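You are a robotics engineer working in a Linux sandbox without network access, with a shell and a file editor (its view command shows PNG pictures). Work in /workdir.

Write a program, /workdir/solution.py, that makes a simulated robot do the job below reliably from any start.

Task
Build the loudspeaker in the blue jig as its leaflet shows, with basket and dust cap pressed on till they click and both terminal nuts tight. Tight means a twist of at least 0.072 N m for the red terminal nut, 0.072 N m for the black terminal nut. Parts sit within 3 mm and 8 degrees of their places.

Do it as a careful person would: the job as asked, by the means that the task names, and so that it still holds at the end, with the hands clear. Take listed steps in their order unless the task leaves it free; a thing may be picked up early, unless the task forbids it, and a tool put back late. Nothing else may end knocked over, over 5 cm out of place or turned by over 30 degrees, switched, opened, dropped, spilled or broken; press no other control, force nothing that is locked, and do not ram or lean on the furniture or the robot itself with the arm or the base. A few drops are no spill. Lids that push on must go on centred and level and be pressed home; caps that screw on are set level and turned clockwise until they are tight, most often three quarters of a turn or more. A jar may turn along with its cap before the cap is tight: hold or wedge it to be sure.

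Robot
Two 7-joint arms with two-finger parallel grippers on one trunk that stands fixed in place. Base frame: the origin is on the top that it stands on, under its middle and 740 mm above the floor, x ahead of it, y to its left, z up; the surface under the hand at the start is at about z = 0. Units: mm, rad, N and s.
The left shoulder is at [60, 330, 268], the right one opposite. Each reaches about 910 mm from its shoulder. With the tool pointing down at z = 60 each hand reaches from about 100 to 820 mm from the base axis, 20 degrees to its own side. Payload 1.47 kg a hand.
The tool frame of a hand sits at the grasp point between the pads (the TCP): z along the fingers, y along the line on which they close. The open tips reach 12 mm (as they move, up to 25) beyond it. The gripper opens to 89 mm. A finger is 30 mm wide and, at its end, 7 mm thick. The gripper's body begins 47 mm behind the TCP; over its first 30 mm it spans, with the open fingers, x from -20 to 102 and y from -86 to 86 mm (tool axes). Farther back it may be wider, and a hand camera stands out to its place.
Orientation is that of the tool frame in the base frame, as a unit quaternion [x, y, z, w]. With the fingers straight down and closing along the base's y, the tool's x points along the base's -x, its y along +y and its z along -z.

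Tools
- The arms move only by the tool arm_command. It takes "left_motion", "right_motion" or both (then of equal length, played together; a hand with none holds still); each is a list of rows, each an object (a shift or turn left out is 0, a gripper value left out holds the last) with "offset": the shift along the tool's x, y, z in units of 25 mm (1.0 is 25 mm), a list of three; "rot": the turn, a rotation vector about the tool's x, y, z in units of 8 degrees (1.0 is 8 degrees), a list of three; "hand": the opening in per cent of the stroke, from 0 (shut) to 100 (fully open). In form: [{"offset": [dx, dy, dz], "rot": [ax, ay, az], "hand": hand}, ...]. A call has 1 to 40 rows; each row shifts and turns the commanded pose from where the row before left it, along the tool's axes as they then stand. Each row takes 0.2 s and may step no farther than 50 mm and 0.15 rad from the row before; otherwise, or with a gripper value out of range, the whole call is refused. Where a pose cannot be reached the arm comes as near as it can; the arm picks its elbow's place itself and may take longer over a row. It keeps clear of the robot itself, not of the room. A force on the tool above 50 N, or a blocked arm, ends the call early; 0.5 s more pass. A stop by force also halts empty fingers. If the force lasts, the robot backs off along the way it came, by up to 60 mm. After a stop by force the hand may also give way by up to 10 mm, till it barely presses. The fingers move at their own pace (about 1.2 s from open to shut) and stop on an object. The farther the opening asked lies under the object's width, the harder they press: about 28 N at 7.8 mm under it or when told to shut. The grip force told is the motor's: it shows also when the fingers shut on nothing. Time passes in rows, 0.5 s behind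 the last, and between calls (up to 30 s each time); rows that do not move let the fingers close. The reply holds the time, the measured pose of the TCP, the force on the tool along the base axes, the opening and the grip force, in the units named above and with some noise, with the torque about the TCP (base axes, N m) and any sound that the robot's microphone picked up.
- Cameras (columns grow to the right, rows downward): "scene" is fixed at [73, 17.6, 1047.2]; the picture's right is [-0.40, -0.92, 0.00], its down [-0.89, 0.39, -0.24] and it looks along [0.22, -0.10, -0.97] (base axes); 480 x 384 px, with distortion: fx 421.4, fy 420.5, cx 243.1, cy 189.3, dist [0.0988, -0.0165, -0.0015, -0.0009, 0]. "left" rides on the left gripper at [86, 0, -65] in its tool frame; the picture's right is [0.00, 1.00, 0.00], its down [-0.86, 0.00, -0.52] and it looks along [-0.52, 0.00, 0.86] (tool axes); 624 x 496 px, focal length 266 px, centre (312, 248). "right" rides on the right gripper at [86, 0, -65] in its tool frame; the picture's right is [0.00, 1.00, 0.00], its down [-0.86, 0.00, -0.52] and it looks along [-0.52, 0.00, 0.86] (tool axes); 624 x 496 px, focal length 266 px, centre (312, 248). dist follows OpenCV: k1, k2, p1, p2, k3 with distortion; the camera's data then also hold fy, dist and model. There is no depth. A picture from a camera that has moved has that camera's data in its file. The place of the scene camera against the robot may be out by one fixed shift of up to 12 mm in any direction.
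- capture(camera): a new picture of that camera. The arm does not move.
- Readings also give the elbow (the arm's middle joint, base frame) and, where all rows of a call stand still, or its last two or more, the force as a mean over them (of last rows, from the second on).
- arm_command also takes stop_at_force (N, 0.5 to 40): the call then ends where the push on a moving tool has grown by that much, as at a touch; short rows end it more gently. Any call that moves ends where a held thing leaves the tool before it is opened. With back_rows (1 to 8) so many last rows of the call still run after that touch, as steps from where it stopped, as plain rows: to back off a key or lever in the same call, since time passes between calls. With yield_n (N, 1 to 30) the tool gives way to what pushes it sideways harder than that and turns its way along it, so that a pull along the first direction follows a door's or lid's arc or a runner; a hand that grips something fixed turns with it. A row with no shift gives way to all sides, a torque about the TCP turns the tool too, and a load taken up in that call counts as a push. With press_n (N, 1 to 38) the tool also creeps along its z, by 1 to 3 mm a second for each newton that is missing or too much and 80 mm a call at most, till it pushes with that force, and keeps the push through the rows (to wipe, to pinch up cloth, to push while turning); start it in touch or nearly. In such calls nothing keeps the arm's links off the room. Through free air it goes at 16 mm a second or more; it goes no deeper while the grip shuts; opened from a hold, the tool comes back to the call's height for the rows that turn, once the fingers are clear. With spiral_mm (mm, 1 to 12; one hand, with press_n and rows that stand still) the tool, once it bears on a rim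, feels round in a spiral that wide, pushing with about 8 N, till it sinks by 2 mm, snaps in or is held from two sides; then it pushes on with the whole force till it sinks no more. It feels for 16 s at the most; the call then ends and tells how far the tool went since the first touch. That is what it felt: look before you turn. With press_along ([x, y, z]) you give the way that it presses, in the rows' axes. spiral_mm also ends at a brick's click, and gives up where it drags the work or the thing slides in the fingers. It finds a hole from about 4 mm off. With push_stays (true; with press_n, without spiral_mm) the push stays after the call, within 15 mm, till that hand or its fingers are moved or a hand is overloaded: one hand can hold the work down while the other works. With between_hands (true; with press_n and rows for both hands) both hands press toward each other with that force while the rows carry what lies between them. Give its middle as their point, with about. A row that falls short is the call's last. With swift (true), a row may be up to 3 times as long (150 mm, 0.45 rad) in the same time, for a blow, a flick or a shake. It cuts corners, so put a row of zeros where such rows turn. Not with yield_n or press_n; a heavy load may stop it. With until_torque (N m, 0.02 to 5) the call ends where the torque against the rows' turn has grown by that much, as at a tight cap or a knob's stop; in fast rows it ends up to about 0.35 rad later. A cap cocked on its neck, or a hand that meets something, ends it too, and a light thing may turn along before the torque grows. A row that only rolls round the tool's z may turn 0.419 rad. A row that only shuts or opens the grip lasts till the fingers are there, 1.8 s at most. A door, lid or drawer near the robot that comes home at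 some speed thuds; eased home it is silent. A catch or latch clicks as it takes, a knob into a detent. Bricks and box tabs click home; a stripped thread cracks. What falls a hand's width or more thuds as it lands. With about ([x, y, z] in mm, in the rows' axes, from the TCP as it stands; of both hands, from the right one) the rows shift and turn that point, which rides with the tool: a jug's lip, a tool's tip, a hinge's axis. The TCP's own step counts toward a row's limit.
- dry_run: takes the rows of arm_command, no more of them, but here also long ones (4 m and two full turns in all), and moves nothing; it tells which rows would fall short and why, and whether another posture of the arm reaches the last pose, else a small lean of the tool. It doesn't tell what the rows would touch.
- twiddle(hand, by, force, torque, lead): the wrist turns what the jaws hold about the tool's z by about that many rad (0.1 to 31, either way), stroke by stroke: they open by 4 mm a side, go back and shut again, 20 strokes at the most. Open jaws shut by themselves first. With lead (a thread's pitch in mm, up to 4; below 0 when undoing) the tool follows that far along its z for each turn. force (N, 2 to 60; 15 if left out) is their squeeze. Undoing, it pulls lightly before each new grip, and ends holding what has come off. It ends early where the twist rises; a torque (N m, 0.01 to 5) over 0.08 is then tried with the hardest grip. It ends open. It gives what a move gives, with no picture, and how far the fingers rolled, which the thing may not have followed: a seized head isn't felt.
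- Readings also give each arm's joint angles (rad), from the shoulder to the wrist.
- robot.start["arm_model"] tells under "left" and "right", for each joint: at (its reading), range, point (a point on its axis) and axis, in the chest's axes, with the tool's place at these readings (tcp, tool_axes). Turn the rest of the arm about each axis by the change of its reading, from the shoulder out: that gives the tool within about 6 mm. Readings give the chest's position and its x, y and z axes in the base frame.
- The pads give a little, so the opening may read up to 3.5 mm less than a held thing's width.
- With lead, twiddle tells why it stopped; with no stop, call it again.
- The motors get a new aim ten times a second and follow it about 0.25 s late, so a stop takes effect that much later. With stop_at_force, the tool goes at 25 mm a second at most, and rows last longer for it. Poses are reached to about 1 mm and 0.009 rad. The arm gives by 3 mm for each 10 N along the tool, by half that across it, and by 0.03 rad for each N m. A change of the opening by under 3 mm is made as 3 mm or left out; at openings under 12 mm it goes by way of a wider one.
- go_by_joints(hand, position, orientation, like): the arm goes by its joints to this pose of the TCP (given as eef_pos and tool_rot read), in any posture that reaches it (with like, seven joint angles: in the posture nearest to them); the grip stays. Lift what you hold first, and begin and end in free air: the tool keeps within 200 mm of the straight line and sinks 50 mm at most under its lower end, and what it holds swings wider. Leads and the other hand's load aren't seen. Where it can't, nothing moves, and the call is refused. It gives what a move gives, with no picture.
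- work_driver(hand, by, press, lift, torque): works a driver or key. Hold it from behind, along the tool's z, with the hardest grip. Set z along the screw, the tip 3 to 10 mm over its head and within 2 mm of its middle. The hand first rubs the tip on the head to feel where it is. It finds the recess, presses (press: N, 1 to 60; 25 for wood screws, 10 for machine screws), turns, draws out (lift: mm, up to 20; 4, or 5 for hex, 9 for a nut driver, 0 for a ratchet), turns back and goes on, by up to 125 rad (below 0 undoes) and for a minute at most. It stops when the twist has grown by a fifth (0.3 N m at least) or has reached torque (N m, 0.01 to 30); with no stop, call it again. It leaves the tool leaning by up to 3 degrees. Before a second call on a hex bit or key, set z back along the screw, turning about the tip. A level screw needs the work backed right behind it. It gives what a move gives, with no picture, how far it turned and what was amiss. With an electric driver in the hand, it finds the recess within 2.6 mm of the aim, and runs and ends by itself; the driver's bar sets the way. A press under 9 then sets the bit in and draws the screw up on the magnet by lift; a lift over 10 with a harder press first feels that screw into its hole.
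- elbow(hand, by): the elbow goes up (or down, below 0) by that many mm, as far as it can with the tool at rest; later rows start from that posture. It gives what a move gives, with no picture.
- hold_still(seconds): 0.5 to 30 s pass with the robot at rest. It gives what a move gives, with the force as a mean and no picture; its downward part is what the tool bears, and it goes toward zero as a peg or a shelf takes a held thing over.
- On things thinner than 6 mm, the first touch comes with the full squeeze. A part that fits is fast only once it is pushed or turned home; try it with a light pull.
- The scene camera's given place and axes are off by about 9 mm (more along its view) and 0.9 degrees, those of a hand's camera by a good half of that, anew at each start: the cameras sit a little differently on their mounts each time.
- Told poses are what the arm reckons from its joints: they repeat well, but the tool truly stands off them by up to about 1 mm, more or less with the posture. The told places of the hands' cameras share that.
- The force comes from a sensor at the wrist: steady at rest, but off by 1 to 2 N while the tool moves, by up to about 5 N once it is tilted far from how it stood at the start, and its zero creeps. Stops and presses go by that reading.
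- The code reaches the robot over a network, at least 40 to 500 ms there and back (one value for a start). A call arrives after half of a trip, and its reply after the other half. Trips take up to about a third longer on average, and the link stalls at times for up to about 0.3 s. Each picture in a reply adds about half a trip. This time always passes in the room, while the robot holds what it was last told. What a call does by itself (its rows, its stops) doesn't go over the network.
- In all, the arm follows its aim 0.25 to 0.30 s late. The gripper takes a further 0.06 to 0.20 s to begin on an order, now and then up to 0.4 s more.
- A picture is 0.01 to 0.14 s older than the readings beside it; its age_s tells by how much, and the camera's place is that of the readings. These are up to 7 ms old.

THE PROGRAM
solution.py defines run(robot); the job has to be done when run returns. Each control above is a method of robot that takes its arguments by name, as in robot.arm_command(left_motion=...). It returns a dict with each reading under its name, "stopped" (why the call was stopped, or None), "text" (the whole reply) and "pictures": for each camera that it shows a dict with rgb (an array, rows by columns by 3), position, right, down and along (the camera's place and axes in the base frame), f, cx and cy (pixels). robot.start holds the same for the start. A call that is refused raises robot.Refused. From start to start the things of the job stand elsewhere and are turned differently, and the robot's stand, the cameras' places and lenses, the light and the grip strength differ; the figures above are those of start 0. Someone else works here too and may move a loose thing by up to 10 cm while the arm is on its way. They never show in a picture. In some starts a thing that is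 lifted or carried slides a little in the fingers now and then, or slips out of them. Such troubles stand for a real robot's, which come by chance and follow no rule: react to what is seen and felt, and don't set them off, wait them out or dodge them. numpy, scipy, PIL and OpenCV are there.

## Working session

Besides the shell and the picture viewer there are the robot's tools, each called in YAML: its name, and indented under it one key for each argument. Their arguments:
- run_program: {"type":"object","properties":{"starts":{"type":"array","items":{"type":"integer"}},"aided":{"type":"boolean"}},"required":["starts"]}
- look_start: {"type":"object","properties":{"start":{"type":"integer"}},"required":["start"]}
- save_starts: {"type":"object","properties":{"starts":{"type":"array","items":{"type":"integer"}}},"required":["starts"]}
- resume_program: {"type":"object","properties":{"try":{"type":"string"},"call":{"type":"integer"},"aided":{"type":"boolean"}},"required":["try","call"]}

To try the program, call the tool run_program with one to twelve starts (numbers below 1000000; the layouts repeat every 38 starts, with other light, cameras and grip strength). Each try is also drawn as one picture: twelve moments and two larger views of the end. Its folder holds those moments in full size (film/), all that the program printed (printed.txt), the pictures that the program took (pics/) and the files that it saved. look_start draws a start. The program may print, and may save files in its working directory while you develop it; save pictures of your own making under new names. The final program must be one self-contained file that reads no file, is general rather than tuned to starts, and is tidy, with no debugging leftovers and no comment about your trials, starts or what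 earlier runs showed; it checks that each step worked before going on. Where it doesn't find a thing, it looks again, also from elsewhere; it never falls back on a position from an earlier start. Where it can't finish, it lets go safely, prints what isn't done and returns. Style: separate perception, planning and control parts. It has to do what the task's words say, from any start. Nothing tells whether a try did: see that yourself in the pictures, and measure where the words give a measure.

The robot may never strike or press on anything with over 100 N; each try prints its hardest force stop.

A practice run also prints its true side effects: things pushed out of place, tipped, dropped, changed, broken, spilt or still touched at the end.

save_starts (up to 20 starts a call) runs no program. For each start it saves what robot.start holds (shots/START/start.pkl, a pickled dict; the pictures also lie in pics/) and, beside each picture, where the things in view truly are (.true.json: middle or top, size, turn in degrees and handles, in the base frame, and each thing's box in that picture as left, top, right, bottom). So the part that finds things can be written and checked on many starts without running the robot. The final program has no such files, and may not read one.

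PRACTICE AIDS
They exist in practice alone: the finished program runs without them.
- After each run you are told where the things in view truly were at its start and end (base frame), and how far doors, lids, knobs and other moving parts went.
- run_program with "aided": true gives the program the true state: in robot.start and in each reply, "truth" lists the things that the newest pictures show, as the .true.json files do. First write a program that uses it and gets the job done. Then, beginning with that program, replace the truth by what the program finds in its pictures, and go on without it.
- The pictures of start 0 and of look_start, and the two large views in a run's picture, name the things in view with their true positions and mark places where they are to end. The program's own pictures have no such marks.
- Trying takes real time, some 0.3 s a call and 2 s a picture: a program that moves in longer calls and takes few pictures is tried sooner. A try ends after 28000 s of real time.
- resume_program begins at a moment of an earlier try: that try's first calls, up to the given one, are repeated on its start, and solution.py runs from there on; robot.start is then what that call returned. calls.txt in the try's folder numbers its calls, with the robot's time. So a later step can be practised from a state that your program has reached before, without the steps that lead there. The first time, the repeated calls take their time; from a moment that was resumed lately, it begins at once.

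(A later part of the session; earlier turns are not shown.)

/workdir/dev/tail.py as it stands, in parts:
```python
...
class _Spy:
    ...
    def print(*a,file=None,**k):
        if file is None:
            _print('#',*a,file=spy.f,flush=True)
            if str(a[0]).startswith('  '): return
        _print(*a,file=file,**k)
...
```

View /workdir/runs/070_start304/film.png

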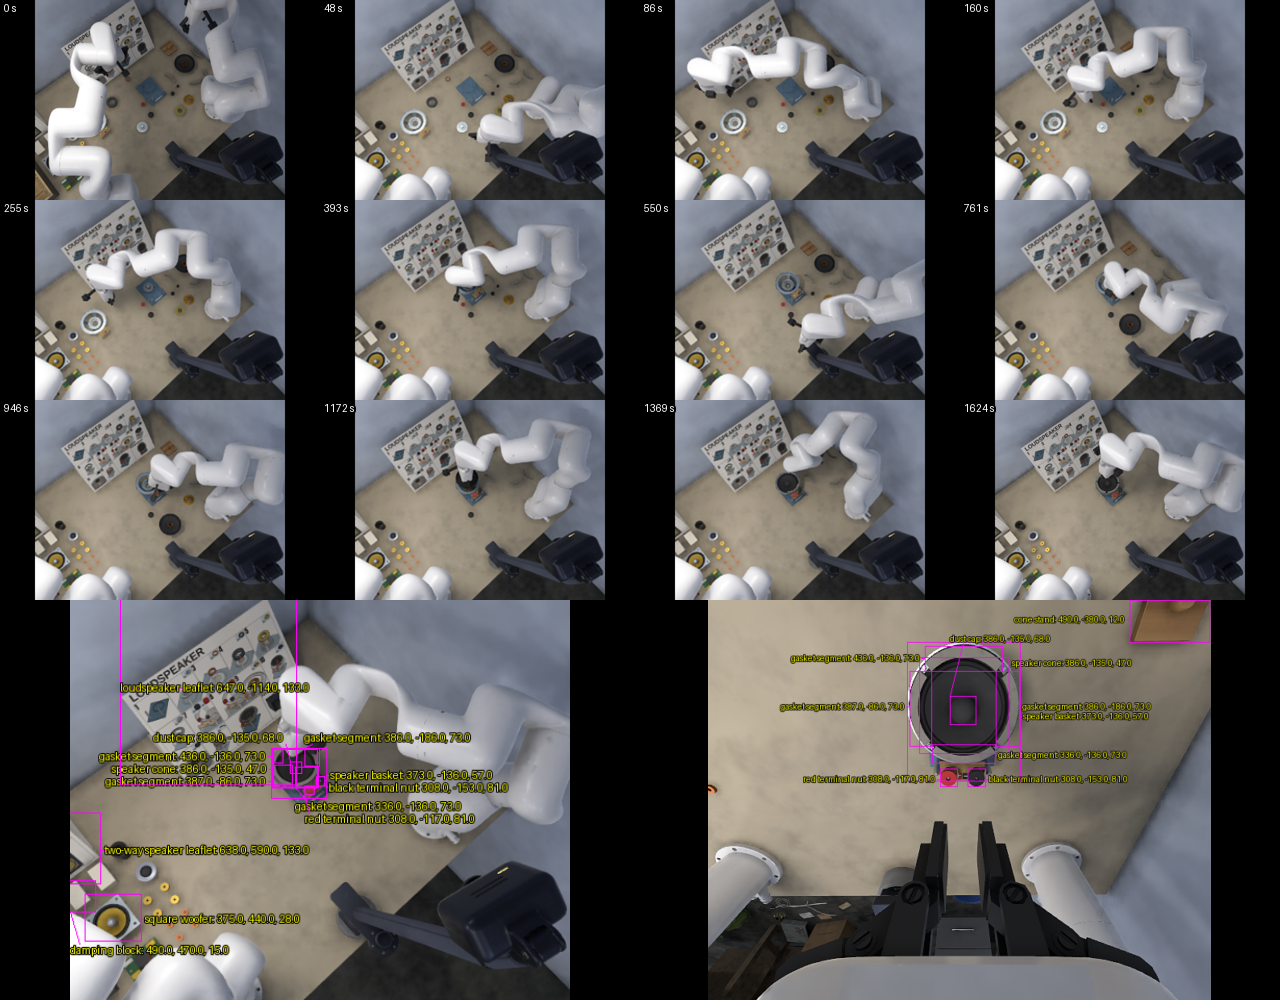

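```bash
cd /workdir; cat > /tmp/m.py <<'EOF'
import glob, json, cv2, numpy as np
tiles=[]
for s in range(301,313):
    im=cv2.imread(f'runs/070_start{s}/film.png')
    pics=sorted(glob.glob(f'runs/070_start{s}/pics/*right.png'))
    p=cv2.imread(pics[-1]) if pics else im[600:,708:1212]
    t=cv2.resize(p,(468,372)); cv2.putText(t,str(s),(5,22),0,0.8,(0,255,255),2); tiles.append(t)
    print(s,len(pics),pics[-1] if pics else None)
cv2.imwrite('/tmp/ends070.png',np.vstack([np.hstack(tiles[i:i+4]) for i in (0,4,8)]))
EOF
python /tmp/m.py
for d in runs/067_start*; do echo "== $d"; awk '/--- dust cap/{f=1} /--- gasket/{f=0} f' $d/log.txt 2>/dev/null | grep -E "press|built dust" | tail -4 | cut -c1-170; done
```

```text
301 155 runs/070_start301/pics/891_right.png
302 161 runs/070_start302/pics/945_right.png
303 159 runs/070_start303/pics/888_right.png
304 194 runs/070_start304/pics/999_right.png
305 167 runs/070_start305/pics/967_right.png
306 152 runs/070_start306/pics/856_right.png
307 160 runs/070_start307/pics/891_right.png
308 171 runs/070_start308/pics/999_right.png
309 161 runs/070_start309/pics/967_right.png
310 162 runs/070_start310/pics/909_right.png
311 193 runs/070_start311/pics/998_right.png
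312 223 runs/070_start312/pics/994_right.png
== runs/067_start277
== runs/067_start278
#   press [ 0.5  0.2 -4.9] [-2.3 -2.5 12.4] 0.0 snap
#   built dust cap [-1.6  1.8 -0.7 -0.7  1.7  0. ] 0.67 False
#   built dust cap [-1.3  1.9 -0.3 -0.6  1.1 -0. ] 0.66 False
#   built dust cap [-1.4  1.9 -0.3 -0.8 -0.3  0. ] 0.64 False
== runs/067_start279
#   press [ 0.2  0.  -4. ] [-2.8 -1.1  8.9] 0.0 snap
#   press [ 0.3  0.1 -4.1] [-3.6 -1.5 11. ] 0.0 snap
#   press [ 0.2  0.1 -4.1] [-2.9 -2.4 14.5] 0.0 snap
#   built dust cap [ 0.4  0.2  0.2 -1.3  0.5  0. ] 0.85 True
== runs/067_start280
#   press [ 0.4  0.2 -4.1] [-1.6  1.4  9.3] 0.0 snap
#   press [ 0.6  0.1 -4.1] [-2.7  1.6 11.7] 0.0 snap
#   press [ 0.8 -0.1 -3.9] [-2.9  0.2 15.4] 0.0 snap
#   built dust cap [ 0.1 -0.6  1.2  0.5  1.7 -0. ] 0.89 True
== runs/067_start281
#   press [ 0.3  0.  -5.4] [-2.8 -0.2  9.2] 0.0 
#   press [-0.1  0.  -6.3] [-2.8  1.  11.2] 0.0 snap
#   press [ 0.   0.  -6.3] [-3.5  1.3 13.6] 0.0 snap
#   built dust cap [-0.3  0.7 -1.4  1.3 -0.2 -0. ] 0.69 True
== runs/067_start282
#   press [ 0.9  0.3 -5.2] [-1.1 -0.7  8.2] 0.0 
#   press [ 0.5  0.1 -6.4] [-0.8 -0.7 10.3] 0.0 snap
#   press [ 0.7  0.1 -6.4] [-2.7  0.1 12.6] 0.0 snap
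#   built dust cap [-0.2  0.4  0.2 -1.   1.8 -0. ] 0.84 True
== runs/067_start283
#   press [ 0.3  0.4 -6.2] [-0.4  0.3  9.7] 0.0 snap
#   press [ 0.4  0.5 -6.2] [-1.2 -0.1 11.9] 0.0 snap
#   press [ 0.4  0.4 -6.3] [-1.4  0.6 15.2] 0.0 snap
#   built dust cap [-0.3 -0.4 -0.2 -1.6  0.8  0. ] 0.77 True
== runs/067_start284
#   press [ 0.1  0.1 -5.1] [-0.9 -2.1  8.9] 0.0 
#   press [ 0.1 -0.1 -6.1] [-1.7 -2.6 11.4] 0.0 snap
#   press [ 0.2 -0.1 -6.2] [-2.6 -3.2 13.4] 0.0 snap
#   built dust cap [ 0.3 -0.4  0.7  0.6  1.2 -0. ] 0.72 True
== runs/067_start285
#   press [ 0.2  0.  -5.6] [-0.8  0.6  6.8] 0.0 snap
#   press [ 0.3  0.  -5.6] [-2.4  1.  10.8] 0.0 snap
#   press [ 0.5  0.  -5.7] [-4.5  1.6 15.5] 0.0 snap
#   built dust cap [-0.4  0.3  0.   1.2  1.4  0. ] 0.76 True
== runs/067_start286
#   press [ 0.8  0.6 -5.3] [-1.4 -0.2  8.7] 0.0 
#   press [ 0.6  0.4 -6.4] [-1.  -0.6 10.5] 0.0 snap
#   press [ 0.7  0.3 -6.4] [-2.1  0.4 12.5] 0.0 snap
#   built dust cap [-0.1 -0.3 -0.   0.4  1.1 -0. ] 0.79 True
== runs/067_start287
#   press [ 0.1  0.1 -4.1] [-3.6  0.7  9.5] 0.0 snap
#   press [ 0.1  0.2 -4.2] [-3.1 -0.3 11. ] 0.0 snap
#   press [ 0.2  0.3 -4.2] [-4.9 -0.9 15.8] 0.0 snap
#   built dust cap [-0.1  0.3  1.  -0.5  1.4  0. ] 0.86 True
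== runs/067_start288
#   press [ 0.7  0.  -5.2] [-1.6 -0.9  8.8] 0.0 
#   press [ 0.3  0.1 -6. ] [-2.4 -1.4 11.1] 0.0 snap
#   press [ 0.4  0.1 -6.1] [-2.5 -0.2 12.6] 0.0 snap
#   built dust cap [ 0.   0.4 -0.1 -0.6  1.2 -0. ] 0.8 True
```

View /tmp/ends070.png

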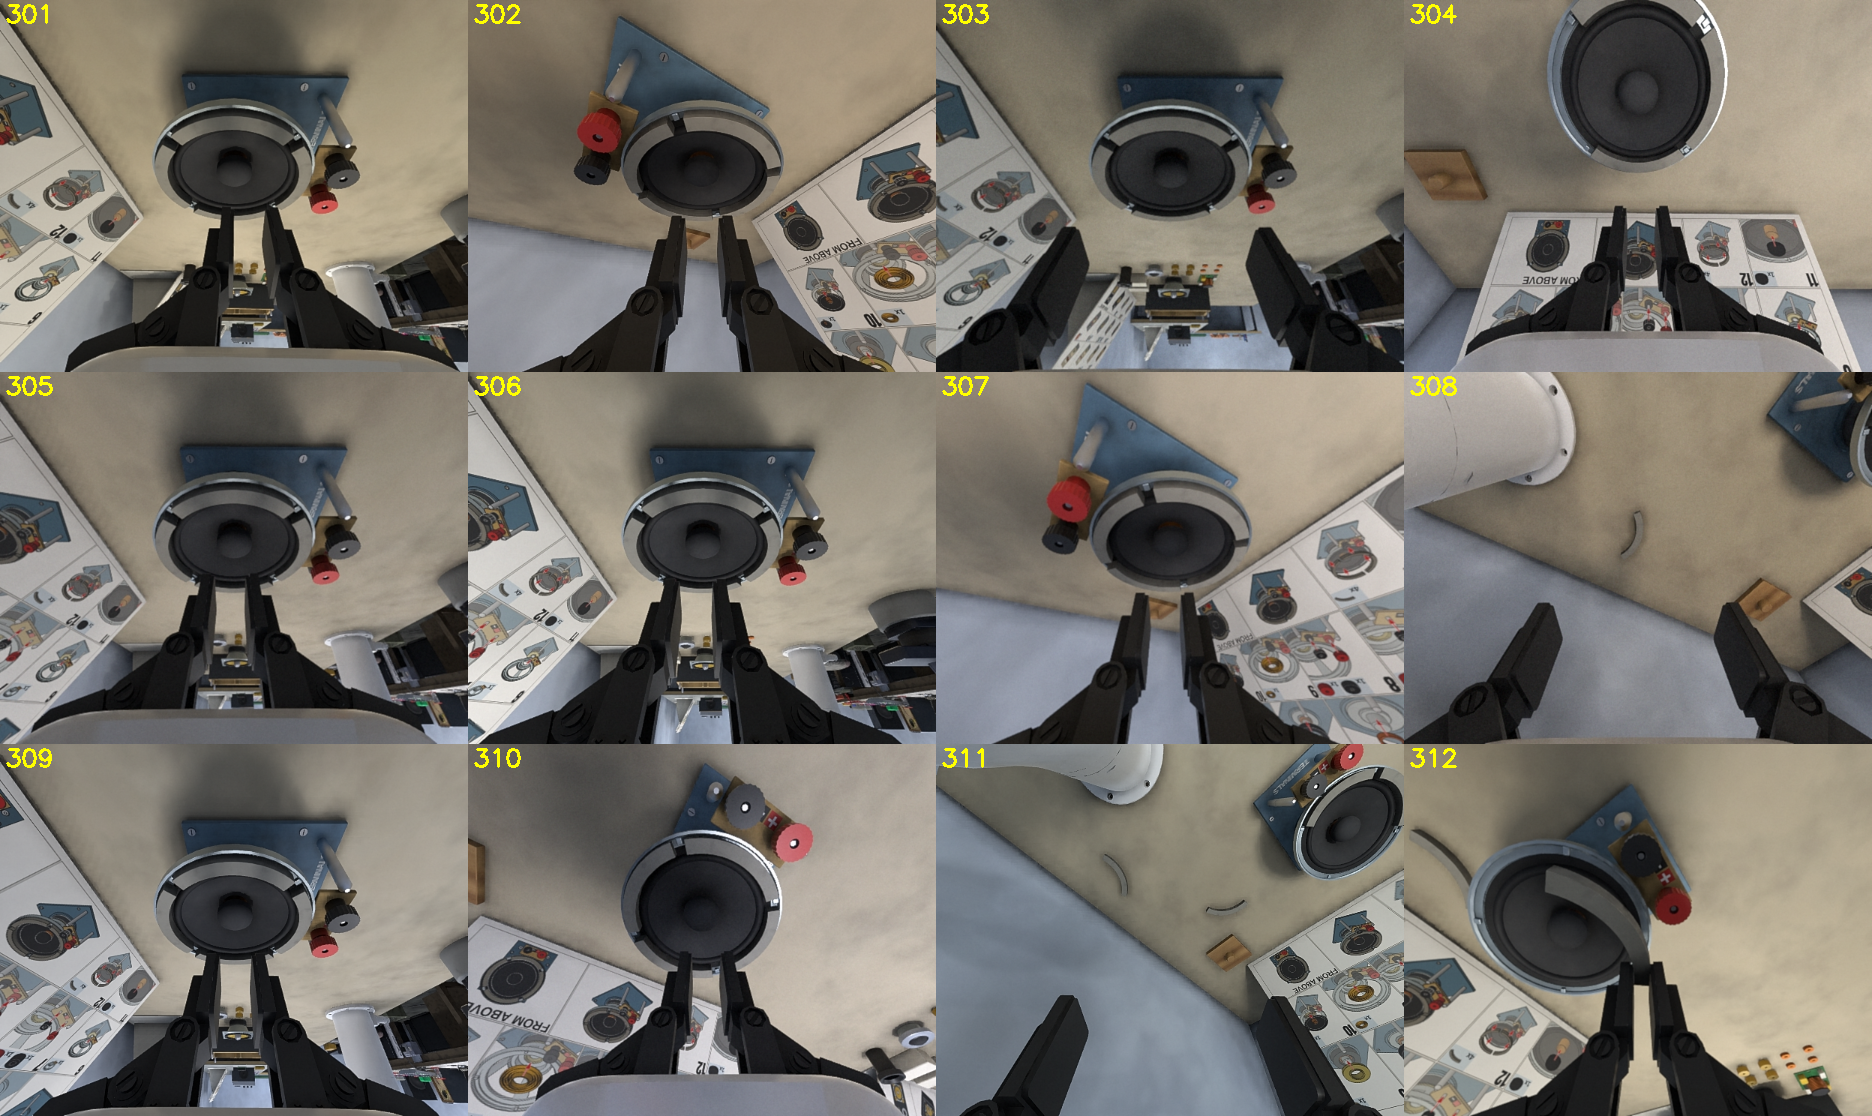

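```bash
cd /workdir; cat > /tmp/m.py <<'EOF'
import glob, os, cv2, numpy as np
tiles=[]
for s in (304,308,311,312):
    pics=sorted(glob.glob(f'runs/070_start{s}/pics/*right.png'), key=lambda p:int(os.path.basename(p).split('_')[0]))
    t=cv2.imread(pics[-1]); t=cv2.resize(t,(624,496)); cv2.putText(t,str(s),(5,22),0,0.8,(0,255,255),2); tiles.append(t); print(pics[-1])
cv2.imwrite('/tmp/ends070b.png',np.vstack([np.hstack(tiles[:2]),np.hstack(tiles[2:])]))
EOF
python /tmp/m.py; cmp solution.py runs/070_start312/solution.py && echo "same as the tried file"; grep -nE "open\(|pickle|truth|np\.load|imread|imwrite" solution.py; grep -h "" runs/070_start*/printed.txt | sed 's/ in row [0-9]*//' | sort | uniq -c | sort -rn; grep -lE "left the tool|do not hold" runs/070_start*/printed.txt
```

```text
runs/070_start304/pics/1068_right.png
runs/070_start308/pics/1066_right.png
runs/070_start311/pics/1115_right.png
runs/070_start312/pics/1198_right.png
same as the tried file
     18 Drawing the gasket segment into the open.
     12 The loudspeaker is built.
      6 The gasket segment has slid in the fingers.
      5 Trouble: stopped (right hand): the held thing left the tool.
      3 Moving the cone out of the way.
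      2 Trouble: the top plate lies the other way up.
      2 The cone has slid in the fingers.
      1 Trouble: the gasket segment is not where it was.
      1 Trouble: the gasket segment does not sit right.
      1 Trouble: the fingers do not hold the red collar.
      1 Trouble: the fingers do not hold the black nut.
      1 Trouble: the basket does not sit right.
      1 Trouble: stopped (right hand): the force on the tool changed by as much as was asked.
      1 The red collar has slid in the fingers.
      1 The black collar has slid in the fingers.
      1 Drawing the top plate into the open.
runs/070_start301/printed.txt
runs/070_start305/printed.txt
runs/070_start306/printed.txt
runs/070_start309/printed.txt
runs/070_start311/printed.txt
runs/070_start312/printed.txt
```

View /tmp/ends070b.png

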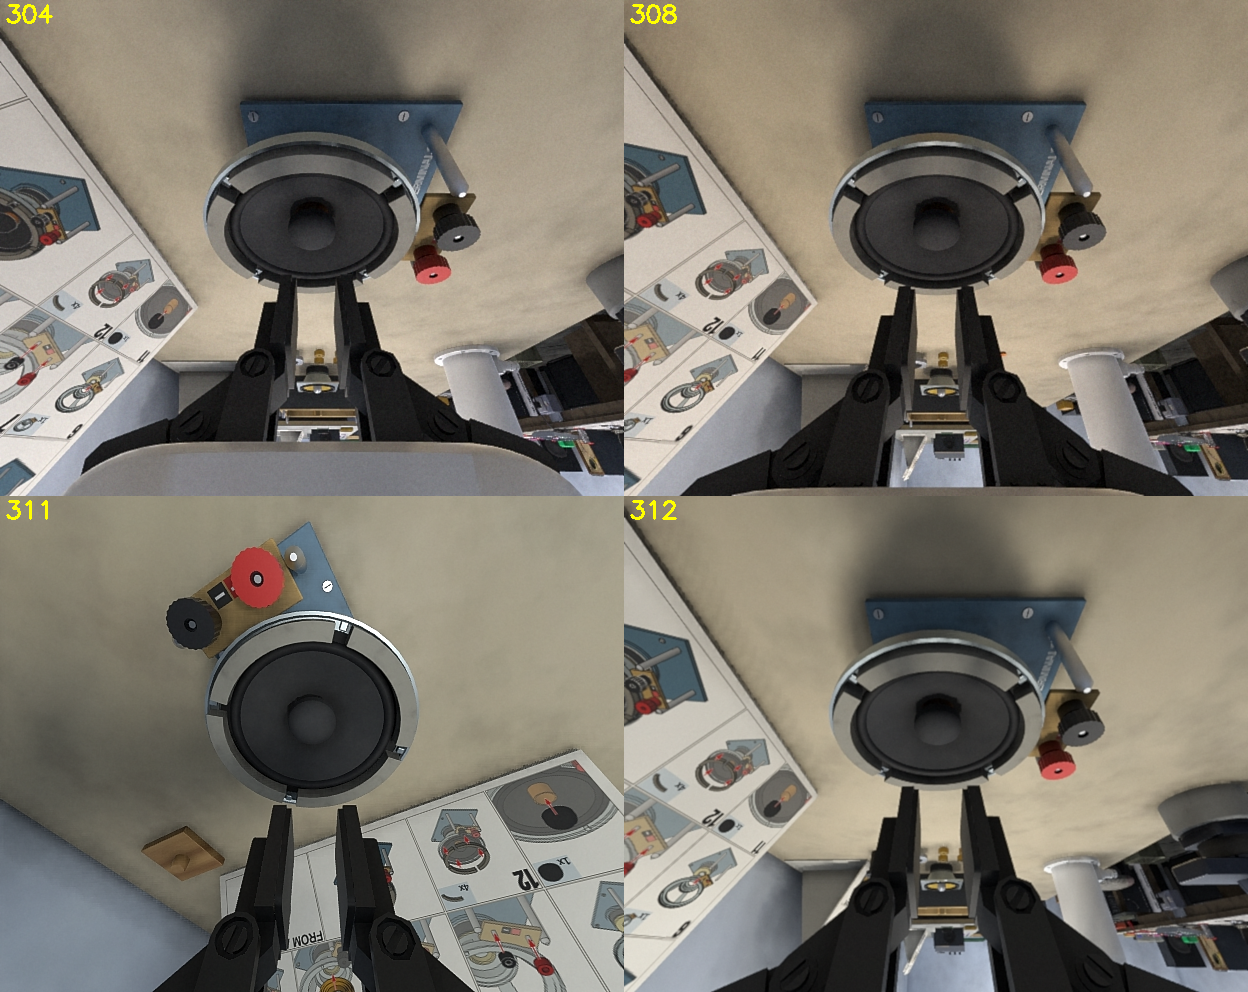

